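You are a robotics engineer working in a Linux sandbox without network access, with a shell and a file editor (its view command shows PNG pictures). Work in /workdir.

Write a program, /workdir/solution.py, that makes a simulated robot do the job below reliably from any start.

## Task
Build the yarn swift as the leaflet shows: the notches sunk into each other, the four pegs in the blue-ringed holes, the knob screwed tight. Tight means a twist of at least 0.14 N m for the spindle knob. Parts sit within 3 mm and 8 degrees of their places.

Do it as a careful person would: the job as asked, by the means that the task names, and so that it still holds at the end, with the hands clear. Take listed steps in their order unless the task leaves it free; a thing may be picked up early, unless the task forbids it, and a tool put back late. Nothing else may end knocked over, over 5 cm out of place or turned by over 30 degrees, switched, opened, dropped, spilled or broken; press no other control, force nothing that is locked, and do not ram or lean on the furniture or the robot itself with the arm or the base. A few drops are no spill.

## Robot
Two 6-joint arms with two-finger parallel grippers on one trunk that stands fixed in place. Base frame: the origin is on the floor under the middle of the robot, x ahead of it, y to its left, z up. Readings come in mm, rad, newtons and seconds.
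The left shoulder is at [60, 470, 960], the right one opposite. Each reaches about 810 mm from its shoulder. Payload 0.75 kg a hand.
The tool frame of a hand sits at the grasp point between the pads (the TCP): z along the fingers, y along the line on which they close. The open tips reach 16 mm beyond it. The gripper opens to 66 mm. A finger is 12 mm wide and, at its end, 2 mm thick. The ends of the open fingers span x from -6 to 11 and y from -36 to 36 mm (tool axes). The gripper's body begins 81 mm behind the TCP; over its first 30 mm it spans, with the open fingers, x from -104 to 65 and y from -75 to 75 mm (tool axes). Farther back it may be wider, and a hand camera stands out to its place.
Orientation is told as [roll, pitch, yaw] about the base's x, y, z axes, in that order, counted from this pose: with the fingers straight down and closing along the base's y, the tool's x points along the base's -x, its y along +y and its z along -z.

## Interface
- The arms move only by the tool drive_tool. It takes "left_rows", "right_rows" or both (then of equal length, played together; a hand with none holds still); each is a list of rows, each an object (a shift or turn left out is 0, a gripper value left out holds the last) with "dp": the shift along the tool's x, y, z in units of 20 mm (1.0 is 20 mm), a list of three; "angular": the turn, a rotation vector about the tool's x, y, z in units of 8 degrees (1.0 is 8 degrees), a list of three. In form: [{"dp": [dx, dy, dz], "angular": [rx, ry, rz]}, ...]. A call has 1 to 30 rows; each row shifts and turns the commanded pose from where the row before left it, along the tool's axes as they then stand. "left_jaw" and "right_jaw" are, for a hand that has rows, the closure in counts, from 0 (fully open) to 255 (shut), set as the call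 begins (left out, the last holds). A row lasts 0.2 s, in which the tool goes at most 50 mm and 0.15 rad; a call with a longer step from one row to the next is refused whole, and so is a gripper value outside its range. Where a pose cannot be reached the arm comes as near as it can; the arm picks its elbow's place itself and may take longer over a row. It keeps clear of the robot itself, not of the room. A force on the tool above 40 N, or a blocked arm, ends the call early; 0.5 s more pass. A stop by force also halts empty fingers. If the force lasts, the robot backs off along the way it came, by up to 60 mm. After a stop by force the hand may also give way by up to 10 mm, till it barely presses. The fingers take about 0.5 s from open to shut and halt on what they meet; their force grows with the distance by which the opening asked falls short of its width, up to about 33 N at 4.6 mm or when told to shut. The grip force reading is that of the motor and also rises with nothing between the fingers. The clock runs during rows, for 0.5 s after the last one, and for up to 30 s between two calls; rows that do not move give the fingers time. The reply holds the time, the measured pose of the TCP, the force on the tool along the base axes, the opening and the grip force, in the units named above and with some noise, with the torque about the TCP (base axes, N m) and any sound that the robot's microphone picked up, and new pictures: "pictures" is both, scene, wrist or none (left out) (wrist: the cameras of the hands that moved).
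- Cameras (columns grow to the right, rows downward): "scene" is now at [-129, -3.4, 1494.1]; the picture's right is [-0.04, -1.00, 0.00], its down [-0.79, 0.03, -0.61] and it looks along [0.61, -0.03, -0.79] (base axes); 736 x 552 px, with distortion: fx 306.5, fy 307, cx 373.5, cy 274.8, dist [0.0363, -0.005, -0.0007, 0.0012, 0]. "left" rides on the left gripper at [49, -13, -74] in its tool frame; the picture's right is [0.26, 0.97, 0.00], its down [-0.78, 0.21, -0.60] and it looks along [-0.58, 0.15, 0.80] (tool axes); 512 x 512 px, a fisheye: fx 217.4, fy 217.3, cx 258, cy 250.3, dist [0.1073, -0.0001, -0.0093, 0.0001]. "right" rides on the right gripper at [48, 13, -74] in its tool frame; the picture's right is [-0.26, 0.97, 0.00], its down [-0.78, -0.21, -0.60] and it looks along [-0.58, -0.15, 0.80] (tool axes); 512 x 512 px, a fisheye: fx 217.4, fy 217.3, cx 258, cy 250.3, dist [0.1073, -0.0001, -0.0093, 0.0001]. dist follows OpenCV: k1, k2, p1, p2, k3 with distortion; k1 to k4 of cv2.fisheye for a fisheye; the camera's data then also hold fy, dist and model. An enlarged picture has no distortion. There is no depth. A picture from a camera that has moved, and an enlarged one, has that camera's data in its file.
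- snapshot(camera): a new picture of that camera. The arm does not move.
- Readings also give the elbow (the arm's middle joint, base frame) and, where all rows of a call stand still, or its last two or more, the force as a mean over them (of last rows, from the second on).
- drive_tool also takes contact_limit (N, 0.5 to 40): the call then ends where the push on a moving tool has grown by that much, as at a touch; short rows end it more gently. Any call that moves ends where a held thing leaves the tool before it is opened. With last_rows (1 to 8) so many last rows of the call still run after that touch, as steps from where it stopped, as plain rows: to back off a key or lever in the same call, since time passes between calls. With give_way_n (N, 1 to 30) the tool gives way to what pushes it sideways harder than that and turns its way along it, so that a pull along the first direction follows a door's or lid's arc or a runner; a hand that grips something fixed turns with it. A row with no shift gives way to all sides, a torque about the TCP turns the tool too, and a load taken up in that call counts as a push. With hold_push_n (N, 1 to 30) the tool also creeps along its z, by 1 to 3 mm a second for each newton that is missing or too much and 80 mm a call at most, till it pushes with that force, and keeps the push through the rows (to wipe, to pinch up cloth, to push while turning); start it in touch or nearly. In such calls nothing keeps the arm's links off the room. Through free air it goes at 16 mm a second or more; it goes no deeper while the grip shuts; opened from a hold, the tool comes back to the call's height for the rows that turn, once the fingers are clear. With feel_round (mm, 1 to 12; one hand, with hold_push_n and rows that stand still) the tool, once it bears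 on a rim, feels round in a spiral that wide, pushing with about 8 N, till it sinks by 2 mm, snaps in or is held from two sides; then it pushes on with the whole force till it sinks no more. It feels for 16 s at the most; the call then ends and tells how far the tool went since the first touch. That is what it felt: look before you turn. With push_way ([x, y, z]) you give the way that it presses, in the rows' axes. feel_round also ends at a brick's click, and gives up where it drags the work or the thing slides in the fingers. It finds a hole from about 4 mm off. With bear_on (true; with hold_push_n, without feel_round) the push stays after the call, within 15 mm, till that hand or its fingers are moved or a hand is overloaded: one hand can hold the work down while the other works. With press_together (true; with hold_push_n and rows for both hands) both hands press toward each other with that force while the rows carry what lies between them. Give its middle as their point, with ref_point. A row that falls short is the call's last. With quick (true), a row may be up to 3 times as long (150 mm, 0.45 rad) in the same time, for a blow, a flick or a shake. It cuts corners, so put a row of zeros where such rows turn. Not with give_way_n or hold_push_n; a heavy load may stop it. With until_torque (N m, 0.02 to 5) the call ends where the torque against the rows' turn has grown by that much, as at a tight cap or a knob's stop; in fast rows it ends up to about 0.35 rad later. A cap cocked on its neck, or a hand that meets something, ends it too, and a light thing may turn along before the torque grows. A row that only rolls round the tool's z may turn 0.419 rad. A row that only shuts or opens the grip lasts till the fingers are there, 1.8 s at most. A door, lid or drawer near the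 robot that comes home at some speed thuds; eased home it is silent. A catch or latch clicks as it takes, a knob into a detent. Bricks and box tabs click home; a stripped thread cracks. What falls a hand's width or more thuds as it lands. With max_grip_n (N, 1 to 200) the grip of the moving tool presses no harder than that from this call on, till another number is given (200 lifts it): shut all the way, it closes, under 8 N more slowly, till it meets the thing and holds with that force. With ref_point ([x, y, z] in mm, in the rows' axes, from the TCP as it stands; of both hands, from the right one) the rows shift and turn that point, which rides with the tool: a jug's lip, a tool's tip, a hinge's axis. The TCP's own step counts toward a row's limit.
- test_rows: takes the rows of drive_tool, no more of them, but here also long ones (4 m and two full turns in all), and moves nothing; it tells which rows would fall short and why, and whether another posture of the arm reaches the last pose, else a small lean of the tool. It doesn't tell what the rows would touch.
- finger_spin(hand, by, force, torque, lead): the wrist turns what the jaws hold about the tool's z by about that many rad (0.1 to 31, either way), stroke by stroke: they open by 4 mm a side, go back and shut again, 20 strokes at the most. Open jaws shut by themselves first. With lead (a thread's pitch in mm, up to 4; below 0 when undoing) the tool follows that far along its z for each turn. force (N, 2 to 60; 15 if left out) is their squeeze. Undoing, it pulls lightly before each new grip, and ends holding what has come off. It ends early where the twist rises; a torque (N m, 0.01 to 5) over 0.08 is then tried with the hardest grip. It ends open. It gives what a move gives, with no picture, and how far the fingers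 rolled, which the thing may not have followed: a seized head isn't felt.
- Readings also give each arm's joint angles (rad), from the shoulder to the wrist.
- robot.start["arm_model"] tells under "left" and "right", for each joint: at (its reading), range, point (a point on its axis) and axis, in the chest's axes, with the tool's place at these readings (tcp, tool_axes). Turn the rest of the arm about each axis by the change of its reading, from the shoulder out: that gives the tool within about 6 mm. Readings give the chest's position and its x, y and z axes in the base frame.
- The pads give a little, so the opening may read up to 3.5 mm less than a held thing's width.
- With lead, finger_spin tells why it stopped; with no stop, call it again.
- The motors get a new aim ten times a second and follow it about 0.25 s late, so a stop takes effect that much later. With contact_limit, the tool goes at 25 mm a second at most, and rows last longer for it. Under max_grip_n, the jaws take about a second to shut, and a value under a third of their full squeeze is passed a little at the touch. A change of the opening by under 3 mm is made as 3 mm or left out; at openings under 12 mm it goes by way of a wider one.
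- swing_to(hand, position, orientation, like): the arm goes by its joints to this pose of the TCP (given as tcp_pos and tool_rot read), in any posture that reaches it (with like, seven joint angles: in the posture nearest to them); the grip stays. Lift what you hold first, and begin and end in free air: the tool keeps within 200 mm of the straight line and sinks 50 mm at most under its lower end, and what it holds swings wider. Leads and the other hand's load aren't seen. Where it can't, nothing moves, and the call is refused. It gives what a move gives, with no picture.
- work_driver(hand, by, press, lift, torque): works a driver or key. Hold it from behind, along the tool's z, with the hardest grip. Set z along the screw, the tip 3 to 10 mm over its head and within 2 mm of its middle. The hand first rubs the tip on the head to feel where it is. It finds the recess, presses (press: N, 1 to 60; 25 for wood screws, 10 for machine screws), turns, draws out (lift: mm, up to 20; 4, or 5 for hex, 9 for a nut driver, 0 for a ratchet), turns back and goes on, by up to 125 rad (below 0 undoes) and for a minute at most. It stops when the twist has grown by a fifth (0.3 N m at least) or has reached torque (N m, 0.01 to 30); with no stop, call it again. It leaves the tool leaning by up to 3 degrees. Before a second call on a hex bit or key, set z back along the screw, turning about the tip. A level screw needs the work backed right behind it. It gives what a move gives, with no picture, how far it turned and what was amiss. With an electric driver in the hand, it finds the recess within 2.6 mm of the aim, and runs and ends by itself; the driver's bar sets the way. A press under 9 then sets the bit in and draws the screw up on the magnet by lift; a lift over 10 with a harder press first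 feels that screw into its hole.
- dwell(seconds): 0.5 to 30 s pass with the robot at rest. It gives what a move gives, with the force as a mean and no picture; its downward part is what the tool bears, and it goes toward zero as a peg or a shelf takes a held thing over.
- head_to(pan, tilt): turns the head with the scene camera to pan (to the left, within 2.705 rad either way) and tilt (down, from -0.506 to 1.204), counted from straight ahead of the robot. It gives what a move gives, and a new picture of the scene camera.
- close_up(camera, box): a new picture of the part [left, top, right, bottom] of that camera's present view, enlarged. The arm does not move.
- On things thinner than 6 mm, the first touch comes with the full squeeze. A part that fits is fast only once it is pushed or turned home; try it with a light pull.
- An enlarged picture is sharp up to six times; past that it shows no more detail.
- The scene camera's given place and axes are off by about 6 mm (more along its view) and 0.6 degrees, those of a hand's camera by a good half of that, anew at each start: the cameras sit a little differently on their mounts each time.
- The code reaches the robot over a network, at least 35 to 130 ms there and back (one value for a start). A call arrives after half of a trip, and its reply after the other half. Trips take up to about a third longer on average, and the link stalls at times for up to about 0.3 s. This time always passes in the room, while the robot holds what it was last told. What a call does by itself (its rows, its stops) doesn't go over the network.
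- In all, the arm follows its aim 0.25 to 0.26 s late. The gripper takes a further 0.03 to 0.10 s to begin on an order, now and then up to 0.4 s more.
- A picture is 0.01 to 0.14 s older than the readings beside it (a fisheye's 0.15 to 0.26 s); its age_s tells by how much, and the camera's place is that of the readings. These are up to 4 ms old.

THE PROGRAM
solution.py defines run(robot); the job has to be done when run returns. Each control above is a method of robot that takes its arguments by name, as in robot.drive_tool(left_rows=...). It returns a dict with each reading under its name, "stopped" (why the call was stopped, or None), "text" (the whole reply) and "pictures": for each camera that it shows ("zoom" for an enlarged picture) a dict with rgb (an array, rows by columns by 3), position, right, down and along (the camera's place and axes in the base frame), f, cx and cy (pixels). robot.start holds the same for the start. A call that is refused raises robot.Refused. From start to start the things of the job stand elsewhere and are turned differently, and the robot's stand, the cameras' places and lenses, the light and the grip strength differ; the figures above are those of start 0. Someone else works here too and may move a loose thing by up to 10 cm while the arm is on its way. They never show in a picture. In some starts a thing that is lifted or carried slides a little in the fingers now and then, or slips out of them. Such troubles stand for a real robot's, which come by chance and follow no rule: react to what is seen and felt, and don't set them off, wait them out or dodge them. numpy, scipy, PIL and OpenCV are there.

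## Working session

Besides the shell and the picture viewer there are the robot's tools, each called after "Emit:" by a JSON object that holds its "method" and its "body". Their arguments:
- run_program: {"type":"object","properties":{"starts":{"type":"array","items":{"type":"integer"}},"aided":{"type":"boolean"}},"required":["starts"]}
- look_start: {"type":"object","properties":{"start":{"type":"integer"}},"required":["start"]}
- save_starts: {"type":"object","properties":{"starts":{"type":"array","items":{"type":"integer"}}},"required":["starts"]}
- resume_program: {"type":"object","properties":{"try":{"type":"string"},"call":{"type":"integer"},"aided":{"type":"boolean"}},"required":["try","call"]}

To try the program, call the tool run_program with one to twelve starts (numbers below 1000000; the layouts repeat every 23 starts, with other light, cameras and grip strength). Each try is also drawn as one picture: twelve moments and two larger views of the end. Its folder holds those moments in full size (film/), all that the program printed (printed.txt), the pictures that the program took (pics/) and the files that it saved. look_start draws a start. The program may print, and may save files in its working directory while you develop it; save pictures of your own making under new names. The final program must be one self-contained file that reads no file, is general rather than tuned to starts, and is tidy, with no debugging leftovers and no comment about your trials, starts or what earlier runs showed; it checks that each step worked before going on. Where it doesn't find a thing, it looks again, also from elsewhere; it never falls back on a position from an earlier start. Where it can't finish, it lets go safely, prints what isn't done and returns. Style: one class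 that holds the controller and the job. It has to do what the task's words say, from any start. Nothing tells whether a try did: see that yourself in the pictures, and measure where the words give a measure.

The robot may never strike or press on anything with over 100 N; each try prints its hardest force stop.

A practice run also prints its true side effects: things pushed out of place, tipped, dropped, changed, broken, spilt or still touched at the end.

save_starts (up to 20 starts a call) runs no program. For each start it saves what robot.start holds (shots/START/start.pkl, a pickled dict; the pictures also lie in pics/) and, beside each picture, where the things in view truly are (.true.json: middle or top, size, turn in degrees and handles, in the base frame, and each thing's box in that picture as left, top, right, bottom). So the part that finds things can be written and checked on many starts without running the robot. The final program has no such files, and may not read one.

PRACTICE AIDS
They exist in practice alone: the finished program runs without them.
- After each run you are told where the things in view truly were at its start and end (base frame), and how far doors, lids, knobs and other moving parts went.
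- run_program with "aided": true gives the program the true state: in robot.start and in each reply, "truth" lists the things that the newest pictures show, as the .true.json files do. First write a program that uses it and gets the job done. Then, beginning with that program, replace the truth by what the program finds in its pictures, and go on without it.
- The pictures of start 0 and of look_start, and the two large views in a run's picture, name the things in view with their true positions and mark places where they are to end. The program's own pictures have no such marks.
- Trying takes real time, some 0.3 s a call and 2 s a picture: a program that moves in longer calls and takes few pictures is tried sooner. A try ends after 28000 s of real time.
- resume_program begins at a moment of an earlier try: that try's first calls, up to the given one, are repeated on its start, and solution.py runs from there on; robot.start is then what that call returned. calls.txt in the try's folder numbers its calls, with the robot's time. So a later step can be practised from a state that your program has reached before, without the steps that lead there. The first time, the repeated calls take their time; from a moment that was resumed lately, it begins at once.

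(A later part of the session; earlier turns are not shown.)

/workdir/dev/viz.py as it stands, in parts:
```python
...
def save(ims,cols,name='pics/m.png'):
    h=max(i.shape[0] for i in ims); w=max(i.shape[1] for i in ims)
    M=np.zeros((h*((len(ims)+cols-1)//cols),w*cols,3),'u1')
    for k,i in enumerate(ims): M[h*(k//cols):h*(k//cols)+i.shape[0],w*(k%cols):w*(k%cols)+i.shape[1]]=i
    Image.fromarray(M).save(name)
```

Emit:
{"method": "run_program", "body": {"starts": [1013,1014,1015,1016,1017,1018,1019,1020,1021,1022,1023,1030]}}

```text
start 1013: the program ran to its end; ended at 762 s after 406 calls; force stops 0; side effects: none; picture: runs/090_start1013/film.png
truly, at the start (base frame, mm): long swift foot middle [437.0, -93.0, 785.0], turned -14.0 degrees; short swift foot middle [452.0, 125.0, 750.0], turned -19.0 degrees; tall spacer middle [605.0, -222.0, 755.0], turned -146.0 degrees; lower swift arm middle [490.0, 446.0, 749.0], turned 125.0 degrees; upper swift arm middle [506.0, 270.0, 749.0], turned 1.0 degrees; nylon washer middle [367.0, -406.0, 745.0], turned 141.0 degrees; skein peg middle [601.0, -315.0, 802.0], turned -96.0 degrees; skein peg middle [597.0, -358.0, 802.0], turned -96.0 degrees; skein peg middle [593.0, -401.0, 802.0], turned -96.0 degrees; skein peg middle [588.0, -444.0, 802.0], turned -96.0 degrees; yarn guide post middle [584.0, -486.0, 810.0], turned -96.0 degrees; spindle knob middle [451.0, -378.0, 751.0], turned 118.0 degrees; peg block middle [593.0, -401.0, 752.0], turned -96.0 degrees
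truly, at the end (base frame, mm): long swift foot middle [360.0, -50.0, 785.0], turned -97.0 degrees; short swift foot middle [365.0, -11.0, 750.0], turned 173.0 degrees; lower swift arm middle [366.0, -10.0, 799.0], turned -51.0 degrees; upper swift arm middle [365.0, -10.0, 799.0], turned 39.0 degrees; nylon washer middle [365.0, -10.0, 813.0], turned -121.0 degrees; skein peg middle [435.0, -96.0, 847.0], turned -52.0 degrees; skein peg middle [296.0, 74.0, 847.0], turned 38.0 degrees; skein peg middle [450.0, 58.0, 847.0], turned 37.0 degrees; skein peg middle [279.0, -79.0, 847.0], turned -53.0 degrees; yarn guide post middle [342.0, -191.0, 806.0], turned 83.0 degrees; spindle knob middle [365.0, -10.0, 830.0], turned -54.0 degrees
The swift is built.

start 1014: the program ran to its end; ended at 843 s after 438 calls; force stops 0; side effects: none; picture: runs/090_start1014/film.png
truly, at the start (base frame, mm): long swift foot middle [491.0, -63.0, 785.0], turned 71.0 degrees; short swift foot middle [443.0, 202.0, 750.0], turned -2.0 degrees; tall spacer middle [314.0, -446.0, 755.0], turned -122.0 degrees; lower swift arm middle [482.0, 313.0, 749.0], turned -12.0 degrees; upper swift arm middle [499.0, 464.0, 749.0], turned -1.0 degrees; nylon washer middle [370.0, -101.0, 745.0], turned 27.0 degrees; skein peg middle [498.0, -355.0, 802.0], turned -105.0 degrees; skein peg middle [487.0, -397.0, 802.0], turned -105.0 degrees; skein peg middle [476.0, -438.0, 802.0], turned -105.0 degrees; skein peg middle [465.0, -480.0, 802.0], turned -105.0 degrees; yarn guide post middle [454.0, -521.0, 810.0], turned -105.0 degrees; spindle knob middle [599.0, -351.0, 751.0], turned -156.0 degrees; peg block middle [476.0, -438.0, 752.0], turned -105.0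 degrees
truly, at the end (base frame, mm): long swift foot middle [375.0, -58.0, 785.0], turned -76.0 degrees; short swift foot middle [365.0, -19.0, 750.0], turned -165.0 degrees; tall spacer middle [365.0, -19.0, 775.0], turned 159.0 degrees; lower swift arm middle [365.0, -19.0, 799.0], turned 149.0 degrees; upper swift arm middle [365.0, -20.0, 799.0], turned 59.0 degrees; nylon washer middle [365.0, -19.0, 813.0], turned -21.0 degrees; skein peg middle [460.0, -76.0, 847.0], turned 59.0 degrees; skein peg middle [272.0, 36.0, 847.0], turned 150.0 degrees; skein peg middle [423.0, 74.0, 847.0], turned 58.0 degrees; skein peg middle [309.0, -113.0, 847.0], turned -28.0 degrees; yarn guide post middle [410.0, -195.0, 806.0], turned 104.0 degrees; spindle knob middle [365.0, -19.0, 830.0], turned 23.0 degrees; peg block middle [476.0, -438.0, 752.0], turned -105.0 degrees
The swift is built.

start 1015: the program ran to its end; ended at 734 s after 381 calls; force stops 0; side effects: none; picture: runs/090_start1015/film.png
truly, at the start (base frame, mm): long swift foot middle [378.0, 71.0, 785.0], turned -109.0 degrees; short swift foot middle [414.0, 293.0, 750.0], turned -1.0 degrees; tall spacer middle [381.0, -306.0, 755.0], turned -40.0 degrees; lower swift arm middle [461.0, 376.0, 749.0], turned 169.0 degrees; upper swift arm middle [512.0, 553.0, 749.0], turned -178.0 degrees; nylon washer middle [618.0, 38.0, 745.0], turned -12.0 degrees; skein peg middle [485.0, -154.0, 802.0], turned -96.0 degrees; skein peg middle [481.0, -197.0, 802.0], turned -96.0 degrees; skein peg middle [476.0, -239.0, 802.0], turned -96.0 degrees; skein peg middle [471.0, -282.0, 802.0], turned -96.0 degrees; yarn guide post middle [466.0, -325.0, 810.0], turned -96.0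 degrees; spindle knob middle [345.0, -371.0, 751.0], turned -32.0 degrees; peg block middle [476.0, -239.0, 752.0], turned -96.0 degrees
truly, at the end (base frame, mm): long swift foot middle [358.0, -35.0, 785.0], turned -92.0 degrees; short swift foot middle [359.0, 4.0, 750.0], turned 178.0 degrees; tall spacer middle [360.0, 4.0, 775.0], turned 3.0 degrees; lower swift arm middle [360.0, 4.0, 799.0], turned 136.0 degrees; upper swift arm middle [360.0, 4.0, 799.0], turned -136.0 degrees; nylon washer middle [360.0, 4.0, 813.0], turned 62.0 degrees; skein peg middle [281.0, 82.0, 847.0], turned 43.0 degrees; skein peg middle [438.0, -73.0, 847.0], turned -47.0 degrees; skein peg middle [439.0, 82.0, 847.0], turned 43.0 degrees; skein peg middle [281.0, -72.0, 847.0], turned -48.0 degrees; yarn guide post middle [353.0, -177.0, 806.0], turned -92.0 degrees; spindle knob middle [359.0, 5.0, 830.0], turned 59.0 degrees
The swift is built.

start 1016: the program ran to its end; ended at 933 s after 468 calls; force stops 0; side effects: none; picture: runs/090_start1016/film.png
truly, at the start (base frame, mm): long swift foot middle [459.0, 68.0, 785.0], turned -99.0 degrees; short swift foot middle [555.0, -6.0, 750.0], turned -91.0 degrees; tall spacer middle [339.0, -359.0, 755.0], turned -54.0 degrees; lower swift arm middle [492.0, 419.0, 749.0], turned 173.0 degrees; upper swift arm middle [519.0, 289.0, 749.0], turned -2.0 degrees; nylon washer middle [528.0, -353.0, 745.0], turned 16.0 degrees; skein peg middle [625.0, -260.0, 802.0], turned -82.0 degrees; skein peg middle [631.0, -303.0, 802.0], turned -82.0 degrees; skein peg middle [637.0, -345.0, 802.0], turned -82.0 degrees; skein peg middle [643.0, -388.0, 802.0], turned -82.0 degrees; yarn guide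 post middle [649.0, -431.0, 810.0], turned -82.0 degrees; spindle knob middle [351.0, -213.0, 751.0], turned 109.0 degrees
truly, at the end (base frame, mm): long swift foot middle [378.0, -51.0, 785.0], turned -125.0 degrees; short swift foot middle [401.0, -19.0, 750.0], turned 145.0 degrees; lower swift arm middle [401.0, -18.0, 799.0], turned -80.0 degrees; upper swift arm middle [401.0, -17.0, 799.0], turned -170.0 degrees; nylon washer middle [401.0, -18.0, 813.0], turned 79.0 degrees; skein peg middle [420.0, -127.0, 847.0], turned -82.0 degrees; skein peg middle [381.0, 91.0, 847.0], turned 26.0 degrees; skein peg middle [294.0, -36.0, 847.0], turned 98.0 degrees; skein peg middle [509.0, 2.0, 847.0], turned 11.0 degrees; yarn guide post middle [298.0, -168.0, 806.0], turned -125.0 degrees; spindle knob middle [401.0, -18.0, 830.0], turned -158.0 degrees
lower arm: the lower arm has slipped out of the fingers
The swift is built.

start 1017: the program ran to its end; ended at 865 s after 461 calls; force stops 0; side effects: none; picture: runs/090_start1017/film.png
truly, at the start (base frame, mm): long swift foot middle [582.0, 237.0, 785.0], turned -171.0 degrees; short swift foot middle [425.0, 29.0, 750.0], turned 77.0 degrees; tall spacer middle [354.0, -373.0, 755.0], turned -103.0 degrees; lower swift arm middle [447.0, 459.0, 749.0], turned -177.0 degrees; upper swift arm middle [635.0, 361.0, 749.0], turned 178.0 degrees; nylon washer middle [592.0, 101.0, 745.0], turned -98.0 degrees; skein peg middle [592.0, -230.0, 802.0], turned -105.0 degrees; skein peg middle [580.0, -271.0, 802.0], turned -105.0 degrees; skein peg middle [569.0, -313.0, 802.0], turned -105.0 degrees; skein peg middle [557.0, -354.0, 802.0], turned -105.0 degrees; yarn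 guide post middle [546.0, -395.0, 810.0], turned -105.0 degrees; spindle knob middle [608.0, -110.0, 751.0], turned -166.0 degrees; peg block middle [569.0, -313.0, 752.0], turned -105.0 degrees
truly, at the end (base frame, mm): long swift foot middle [354.0, -27.0, 785.0], turned -95.0 degrees; short swift foot middle [357.0, 13.0, 750.0], turned -5.0 degrees; tall spacer middle [357.0, 13.0, 775.0], turned -3.0 degrees; lower swift arm middle [358.0, 13.0, 799.0], turned 132.0 degrees; upper swift arm middle [358.0, 13.0, 799.0], turned 43.0 degrees; nylon washer middle [357.0, 13.0, 813.0], turned 157.0 degrees; skein peg middle [430.0, -71.0, 847.0], turned -49.0 degrees; skein peg middle [285.0, 96.0, 847.0], turned 35.0 degrees; skein peg middle [278.0, -61.0, 847.0], turned 131.0 degrees; skein peg middle [438.0, 86.0, 847.0], turned 42.0 degrees; yarn guide post middle [342.0, -168.0, 806.0], turned 85.0 degrees; spindle knob middle [357.0, 13.0, 830.0], turned 9.0 degrees
The swift is built.

start 1018: the program ran to its end; ended at 852 s after 436 calls; force stops 0; side effects: none; picture: runs/090_start1018/film.png
truly, at the start (base frame, mm): long swift foot middle [429.0, -74.0, 785.0], turned -18.0 degrees; short swift foot middle [498.0, 34.0, 750.0], turned -3.0 degrees; tall spacer middle [291.0, -255.0, 755.0], turned 177.0 degrees; lower swift arm middle [548.0, 329.0, 749.0], turned -17.0 degrees; upper swift arm middle [431.0, 169.0, 749.0], turned -7.0 degrees; nylon washer middle [654.0, -590.0, 745.0], turned 134.0 degrees; skein peg middle [565.0, -302.0, 802.0], turned -109.0 degrees; skein peg middle [551.0, -343.0, 802.0], turned -109.0 degrees; skein peg middle [537.0, -384.0, 802.0], turned -109.0 degrees; skein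 peg middle [523.0, -424.0, 802.0], turned -109.0 degrees; yarn guide post middle [509.0, -465.0, 810.0], turned -109.0 degrees; spindle knob middle [346.0, -252.0, 751.0], turned -50.0 degrees; peg block middle [537.0, -384.0, 752.0], turned -109.0 degrees; swift leaflet middle [741.0, -92.0, 873.0], turned -89.0 degrees
truly, at the end (base frame, mm): long swift foot middle [429.0, -53.0, 785.0], turned -30.0 degrees; short swift foot middle [394.0, -33.0, 750.0], turned -120.0 degrees; lower swift arm middle [394.0, -33.0, 799.0], turned -166.0 degrees; upper swift arm middle [394.0, -33.0, 799.0], turned -77.0 degrees; nylon washer middle [394.0, -33.0, 813.0], turned 160.0 degrees; skein peg middle [500.0, -8.0, 847.0], turned 12.0 degrees; skein peg middle [287.0, -58.0, 847.0], turned -78.0 degrees; skein peg middle [367.0, 73.0, 847.0], turned 15.0 degrees; skein peg middle [419.0, -141.0, 847.0], turned 104.0 degrees; yarn guide post middle [552.0, -125.0, 806.0], turned -34.0 degrees; spindle knob middle [394.0, -33.0, 830.0], turned 50.0 degrees
washer: the washer is not where it was
The swift is built.

start 1019: the program ran to its end; ended at 862 s after 465 calls; force stops 0; side effects: none; picture: runs/090_start1019/film.png
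truly, at the start (base frame, mm): long swift foot middle [509.0, 69.0, 785.0], turned 79.0 degrees; short swift foot middle [347.0, 84.0, 750.0], turned -95.0 degrees; tall spacer middle [530.0, -566.0, 755.0], turned 23.0 degrees; lower swift arm middle [481.0, 336.0, 749.0], turned -5.0 degrees; upper swift arm middle [442.0, 268.0, 749.0], turned 1.0 degrees; nylon washer middle [529.0, -128.0, 745.0], turned -24.0 degrees; skein peg middle [543.0, -288.0, 802.0], turned -77.0 degrees; skein peg middle [553.0, -330.0, 802.0], turned -77.0 degrees; skein peg middle [562.0, -372.0, 802.0], turned -77.0 degrees; skein peg middle [572.0, -414.0, 802.0], turned -77.0 degrees; yarn guide post middle [582.0, -456.0, 810.0], turned -77.0 degrees; spindle knob middle [595.0, -160.0, 751.0], turned 138.0 degrees; peg block middle [562.0, -372.0, 752.0], turned -77.0 degrees
truly, at the end (base frame, mm): long swift foot middle [411.0, -16.0, 785.0], turned -8.0 degrees; short swift foot middle [371.0, -11.0, 750.0], turned -98.0 degrees; tall spacer middle [372.0, -11.0, 775.0], turned 180.0 degrees; lower swift arm middle [372.0, -11.0, 799.0], turned -143.0 degrees; upper swift arm middle [372.0, -10.0, 799.0], turned -52.0 degrees; nylon washer middle [371.0, -11.0, 813.0], turned -32.0 degrees; skein peg middle [461.0, 57.0, 847.0], turned 49.0 degrees; skein peg middle [284.0, -77.0, 847.0], turned -50.0 degrees; skein peg middle [439.0, -97.0, 847.0], turned -52.0 degrees; skein peg middle [305.0, 76.0, 847.0], turned 128.0 degrees; yarn guide post middle [552.0, -35.0, 806.0], turned -7.0 degrees; spindle knob middle [371.0, -11.0, 830.0], turned 175.0 degrees
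The swift is built.

start 1020: the program ran to its end; ended at 975 s after 466 calls; force stops 0; side effects: none; picture: runs/090_start1020/film.png
truly, at the start (base frame, mm): long swift foot middle [504.0, 73.0, 785.0], turned 26.0 degrees; short swift foot middle [543.0, 242.0, 750.0], turned 22.0 degrees; tall spacer middle [591.0, -383.0, 755.0], turned 108.0 degrees; lower swift arm middle [514.0, 497.0, 749.0], turned 173.0 degrees; upper swift arm middle [440.0, 392.0, 749.0], turned -13.0 degrees; nylon washer middle [450.0, -110.0, 745.0], turned 139.0 degrees; skein peg middle [469.0, -172.0, 802.0], turned -80.0 degrees; skein peg middle [477.0, -214.0, 802.0], turned -80.0 degrees; skein peg middle [485.0, -257.0, 802.0], turned -80.0 degrees; skein peg middle [493.0, -299.0, 802.0], turned -80.0 degrees; yarn guide post middle [500.0, -341.0, 810.0], turned -80.0 degrees; spindle knob middle [542.0, -100.0, 751.0], turned 134.0 degrees; peg block middle [485.0, -257.0, 752.0], turned -80.0 degrees
truly, at the end (base frame, mm): long swift foot middle [356.0, -40.0, 785.0], turned -108.0 degrees; short swift foot middle [368.0, -2.0, 750.0], turned -19.0 degrees; lower swift arm middle [368.0, -2.0, 799.0], turned 116.0 degrees; upper swift arm middle [367.0, -2.0, 799.0], turned 26.0 degrees; nylon washer middle [368.0, -3.0, 813.0], turned -180.0 degrees; skein peg middle [319.0, 96.0, 847.0], turned 25.0 degrees; skein peg middle [417.0, -100.0, 847.0], turned 27.0 degrees; skein peg middle [270.0, -50.0, 847.0], turned 115.0 degrees; skein peg middle [467.0, 48.0, 847.0], turned 28.0 degrees; yarn guide post middle [311.0, -175.0, 806.0], turned 72.0 degrees; spindle knob middle [368.0, -2.0, 830.0], turned -28.0 degrees
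The swift is built.

start 1021: the program ran to its end; ended at 899 s after 467 calls; force stops 0; side effects: none; picture: runs/090_start1021/film.png
truly, at the start (base frame, mm): long swift foot middle [409.0, -12.0, 785.0], turned -62.0 degrees; short swift foot middle [379.0, 274.0, 750.0], turned 172.0 degrees; tall spacer middle [365.0, -207.0, 755.0], turned 158.0 degrees; lower swift arm middle [324.0, 443.0, 749.0], turned 9.0 degrees; upper swift arm middle [377.0, 343.0, 749.0], turned 0.0 degrees; nylon washer middle [189.0, 25.0, 745.0], turned -109.0 degrees; skein peg middle [503.0, -207.0, 802.0], turned -68.0 degrees; skein peg middle [519.0, -247.0, 802.0], turned -68.0 degrees; skein peg middle [535.0, -287.0, 802.0], turned -68.0 degrees; skein peg middle [551.0, -327.0, 802.0], turned -68.0 degrees; yarn guide post middle [567.0, -367.0, 810.0], turned -68.0 degrees; spindle knob middle [313.0, -379.0, 751.0], turned -77.0 degrees; peg block middle [535.0, -287.0, 752.0], turned -68.0 degrees; swift leaflet middle [719.0, -38.0, 873.0], turned -89.0 degrees
truly, at the end (base frame, mm): long swift foot middle [412.0, -43.0, 785.0], turned -33.0 degrees; short swift foot middle [378.0, -22.0, 750.0], turned -123.0 degrees; tall spacer middle [378.0, -22.0, 775.0], turned 156.0 degrees; lower swift arm middle [378.0, -21.0, 799.0], turned -168.0 degrees; upper swift arm middle [378.0, -21.0, 799.0], turned 101.0 degrees; nylon washer middle [378.0, -22.0, 813.0], turned -52.0 degrees; skein peg middle [270.0, -45.0, 847.0], turned 116.0 degrees; skein peg middle [486.0, 1.0, 847.0], turned 13.0 degrees; skein peg middle [358.0, 86.0, 847.0], turned 12.0 degrees; skein peg middle [399.0, -128.0, 847.0], turned -78.0 degrees;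 yarn guide post middle [532.0, -120.0, 806.0], turned -34.0 degrees; spindle knob middle [378.0, -22.0, 830.0], turned 30.0 degrees
The swift is built.

start 1022: the program ran to its end; ended at 813 s after 432 calls; force stops 0; side effects: none; picture: runs/090_start1022/film.png
truly, at the start (base frame, mm): long swift foot middle [497.0, -104.0, 785.0], turned -92.0 degrees; short swift foot middle [378.0, -71.0, 750.0], turned -83.0 degrees; tall spacer middle [574.0, -135.0, 755.0], turned -155.0 degrees; lower swift arm middle [417.0, 396.0, 749.0], turned 24.0 degrees; upper swift arm middle [448.0, 208.0, 749.0], turned -2.0 degrees; nylon washer middle [525.0, -410.0, 745.0], turned -145.0 degrees; skein peg middle [601.0, -286.0, 802.0], turned -90.0 degrees; skein peg middle [601.0, -329.0, 802.0], turned -90.0 degrees; skein peg middle [601.0, -372.0, 802.0], turned -90.0 degrees; skein peg middle [600.0, -415.0, 802.0], turned -90.0 degrees; yarn guide post middle [600.0, -458.0, 810.0], turned -90.0 degrees; spindle knob middle [324.0, -295.0, 751.0], turned -129.0 degrees; swift leaflet middle [756.0, 51.0, 873.0], turned -93.0 degrees
truly, at the end (base frame, mm): long swift foot middle [393.0, -104.0, 785.0], turned -58.0 degrees; short swift foot middle [372.0, -70.0, 750.0], turned -150.0 degrees; lower swift arm middle [371.0, -70.0, 799.0], turned 164.0 degrees; upper swift arm middle [371.0, -70.0, 799.0], turned 75.0 degrees; nylon washer middle [372.0, -70.0, 813.0], turned -126.0 degrees; skein peg middle [267.0, -40.0, 847.0], turned 74.0 degrees; skein peg middle [477.0, -102.0, 847.0], turned -17.0 degrees; skein peg middle [343.0, -177.0, 847.0], turned 77.0 degrees; skein peg middle [400.0, 36.0, 847.0], turned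 -13.0 degrees; yarn guide post middle [469.0, -224.0, 806.0], turned 122.0 degrees; spindle knob middle [372.0, -70.0, 830.0], turned -22.0 degrees
The swift is built.

start 1023: the program ran to its end; ended at 853 s after 441 calls; force stops 0; side effects: none; picture: runs/090_start1023/film.png
truly, at the start (base frame, mm): long swift foot middle [429.0, -93.0, 785.0], turned 180.0 degrees; short swift foot middle [483.0, 113.0, 750.0], turned 21.0 degrees; tall spacer middle [384.0, -203.0, 755.0], turned -95.0 degrees; lower swift arm middle [534.0, 469.0, 749.0], turned -25.0 degrees; upper swift arm middle [484.0, 306.0, 749.0], turned -170.0 degrees; nylon washer middle [282.0, 11.0, 745.0], turned -170.0 degrees; skein peg middle [577.0, -174.0, 802.0], turned -121.0 degrees; skein peg middle [555.0, -211.0, 802.0], turned -121.0 degrees; skein peg middle [533.0, -248.0, 802.0], turned -121.0 degrees; skein peg middle [510.0, -284.0, 802.0], turned -121.0 degrees; yarn guide post middle [488.0, -321.0, 810.0], turned -121.0 degrees; spindle knob middle [374.0, -431.0, 751.0], turned 52.0 degrees; peg block middle [533.0, -248.0, 752.0], turned -121.0 degrees
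truly, at the end (base frame, mm): long swift foot middle [408.0, -38.0, 785.0], turned -12.0 degrees; short swift foot middle [369.0, -30.0, 750.0], turned -102.0 degrees; tall spacer middle [369.0, -30.0, 775.0], turned -107.0 degrees; lower swift arm middle [369.0, -29.0, 799.0], turned -146.0 degrees; upper swift arm middle [369.0, -29.0, 799.0], turned 125.0 degrees; nylon washer middle [369.0, -30.0, 813.0], turned 177.0 degrees; skein peg middle [459.0, 33.0, 847.0], turned -55.0 degrees; skein peg middle [278.0, -91.0, 847.0], turned -56.0 degrees; skein peg middle [431.0, -120.0, 847.0], turned -56.0 degrees; skein peg middle [307.0, 60.0, 847.0], turned 33.0 degrees; yarn guide post middle [547.0, -67.0, 806.0], turned -12.0 degrees; spindle knob middle [369.0, -30.0, 830.0], turned 136.0 degrees
The swift is built.

start 1030: the program ran to its end; ended at 861 s after 457 calls; force stops 0; side effects: none; picture: runs/090_start1030/film.png
truly, at the start (base frame, mm): long swift foot middle [532.0, -5.0, 785.0], turned 95.0 degrees; short swift foot middle [630.0, 17.0, 750.0], turned -106.0 degrees; tall spacer middle [614.0, -215.0, 755.0], turned 17.0 degrees; lower swift arm middle [599.0, 450.0, 749.0], turned 18.0 degrees; upper swift arm middle [538.0, 264.0, 749.0], turned 20.0 degrees; nylon washer middle [375.0, -158.0, 745.0], turned 136.0 degrees; skein peg middle [560.0, -279.0, 802.0], turned -75.0 degrees; skein peg middle [571.0, -321.0, 802.0], turned -75.0 degrees; skein peg middle [582.0, -362.0, 802.0], turned -75.0 degrees; skein peg middle [593.0, -404.0, 802.0], turned -75.0 degrees; yarn guide post middle [604.0, -446.0, 810.0], turned -75.0 degrees; spindle knob middle [486.0, -224.0, 751.0], turned 23.0 degrees
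truly, at the end (base frame, mm): long swift foot middle [423.0, -47.0, 785.0], turned -20.0 degrees; short swift foot middle [385.0, -33.0, 750.0], turned -111.0 degrees; lower swift arm middle [385.0, -33.0, 799.0], turned 24.0 degrees; upper swift arm middle [385.0, -33.0, 799.0], turned 114.0 degrees; nylon washer middle [386.0, -32.0, 813.0], turned 172.0 degrees; skein peg middle [486.0, 12.0, 847.0], turned 23.0 degrees; skein peg middle [285.0, -78.0, 847.0], turned -69.0 degrees; skein peg middle [339.0, 64.0, 848.0], turned 27.0 degrees; skein peg middle [430.0, -133.0, 847.0], turned 112.0 degrees; yarn guide post middle [557.0, -95.0, 806.0], turned -20.0 degrees; spindle knob middle [386.0, -33.0, 830.0], turned 128.0 degrees
lower arm: the lower arm has slipped out of the fingers
The swift is built.
```

```bash
cd /workdir && sed -n '/STEP peg 3/,/STEP peg 4/p' runs/090_start1030/out.txt | tail -19 | cut -c1-175; n=$(sed -n '/STEP peg 4/p' runs/090_start1030/out.txt | sed 's/\[\([0-9]*\).*/\1/'); python - <<EOF
from PIL import Image
import glob
im=Image.open('runs/090_start1030/o$n.jpg'); s=Image.open(sorted(glob.glob('runs/090_start1030/s*.jpg'))[-1]); print(s.size)
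w,h=s.size; c=s.crop((w//2-260,h-560,w//2+260,h)).resize((713,768))
o=Image.new('RGB',(768+713,768)); o.paste(im,(0,0)); o.paste(c,(768,0)); o.save('/tmp/m.png')
EOF
```

```text
[390]   move [1.8 0.8 3.4 0.3 -0.3 -0.3] F [2 5 -2] gap 12.4 h [-1.8 1.6 23.4]
[391]   move [-0.0 0.1 0.2 0.2 0.2 -0.3] F [0 0 1] gap 12.4 h [-0.2 -0.3 20.2]
[392]   move [1.8 0.5 0.1 -0.0 -0.4 0.1] F [1 1 1] gap 12.4 h [-1.2 1.9 14.3]
[393]   move [1.7 0.4 0.7 0.3 -0.3 0.2] F [0 0 3] gap 12.4 h [-1.4 1.6 9.0]
[394]   move [2.9 1.7 6.4 0.7 -0.5 -0.0] F [1 -0 6] gap 12.4 h [-3.4 2.3 6.5]
[394] TWIST
[395]   move [0.4 -0.4 -0.5 0.2 -0.1 -0.1] F [-3 -5 0] gap 12.4 h [0.0 0.5 2.0]
[395] TWIST
[396]   move [0.8 0.4 1.1 0.2 -0.1 0.1] F [-2 -3 2] gap 12.4 h [-0.9 0.6 -1.0]
[397]   move [0.7 1.1 3.4 0.2 -0.7 0.2] F [-0 1 2] gap 12.4 h [-1.8 0.9 -3.1]
[397] LOWERED 12 calls
[397] TWIST
[398]   move [1.2 0.1 0.2 0.5 -0.0 -0.0] F [-2 -4 1] gap 12.4
[398] RELEASE peg 3 [-0.0 0.0 -2.8 1.3 0.8 135.7]
[400]   gap  F [0 4 -1] gap 25.6
[401]   move [-0.6 0.5 1.0 0.2 0.1 -0.1] F [1 2 -2] gap 25.6
[402] look right hand [0.1 -0.1 0.2 0.0 0.0 -0.0] | long foot 1.00 [0.1 -0.3 0.0 0.0 0.0 -0.4] | lower arm 0.93 [-0.0 0.1 -0.0 -0.0 0.0 -0.1] 
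[402]   locate peg 3 upper arm [0.94 80.00] [-0.2 0.1 -0.5 -0.4 -0.2 0.0] at [340 73 792]
[402] STEP peg 4 t 761.1
(1945, 572)
```

View /tmp/m.png

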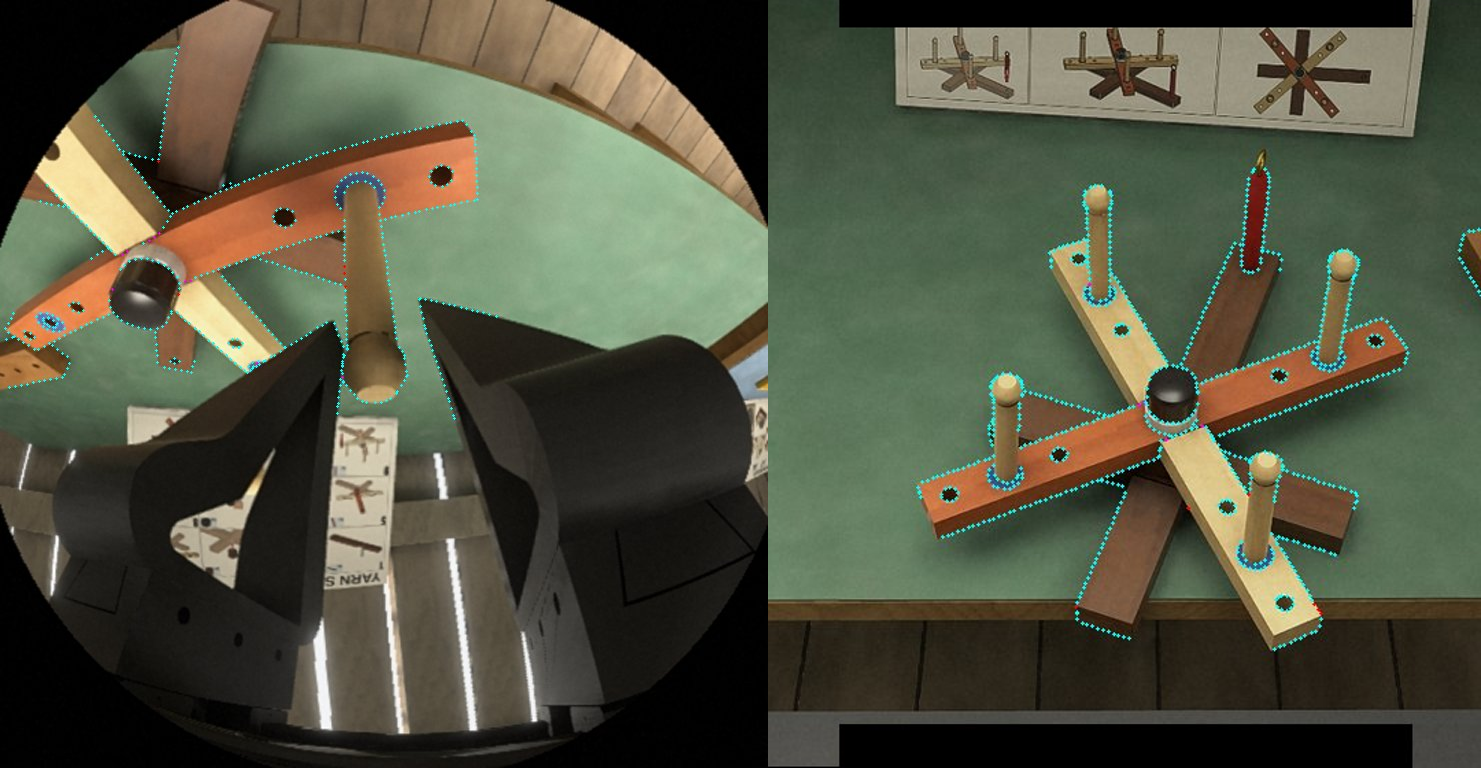

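```bash
cd /workdir && ls && ls src dev && wc -l src/* && cat dev/mk.sh
```

```text
dev
pics
runs
shots
solution.py
src
start0
dev:
base.py
brief.sh
cal.pkl
col.py
dry.py
e1.py
e2.py
e3.py
e4.py
exp.py
exp_survey.py
insp.py
lay.py
mk.sh
mont.py
pegs.py
rect.py
replay.py
src_0050
src_0300
src_0430
src_0700
src_1300
src_1445
src_2120
states.py
sub.py
t1.py
t10.py
t11.py
t12.py
t13.py
t14.py
t15.py
t16.py
t17.py
t18.py
t19.py
t2.py
t20.py
t21.py
t22.py
t23.py
t24.py
t25.py
t26.py
t27.py
t28.py
t29.py
t3.py
t30.py
t31.py
t32.py
t33.py
t34.py
t35.py
t36.py
t37.py
t38.py
t39.py
t4.py
t40.py
t5.py
t6.py
t7.py
t8.py
t9.py
viz.py
x1.py
x10.py
x11.py
x12.py
x13.py
x14.py
x15.py
x16.py
x17.py
x18.py
x2.py
x3.py
x4.py
x5.py
x6.py
x7.py
x8.py
x9.py

src:
a_head.py
b_arm.py
c_find.py
d_plan.py
e_job.py
f_job.py
   478 src/a_head.py
   144 src/b_arm.py
   109 src/c_find.py
   214 src/d_plan.py
   534 src/e_job.py
   630 src/f_job.py
  2109 total
#!/bin/bash
cd /workdir; cat src/[a-z]_*.py "$@" > solution.py; python -c "import ast;ast.parse(open('solution.py').read())"
```

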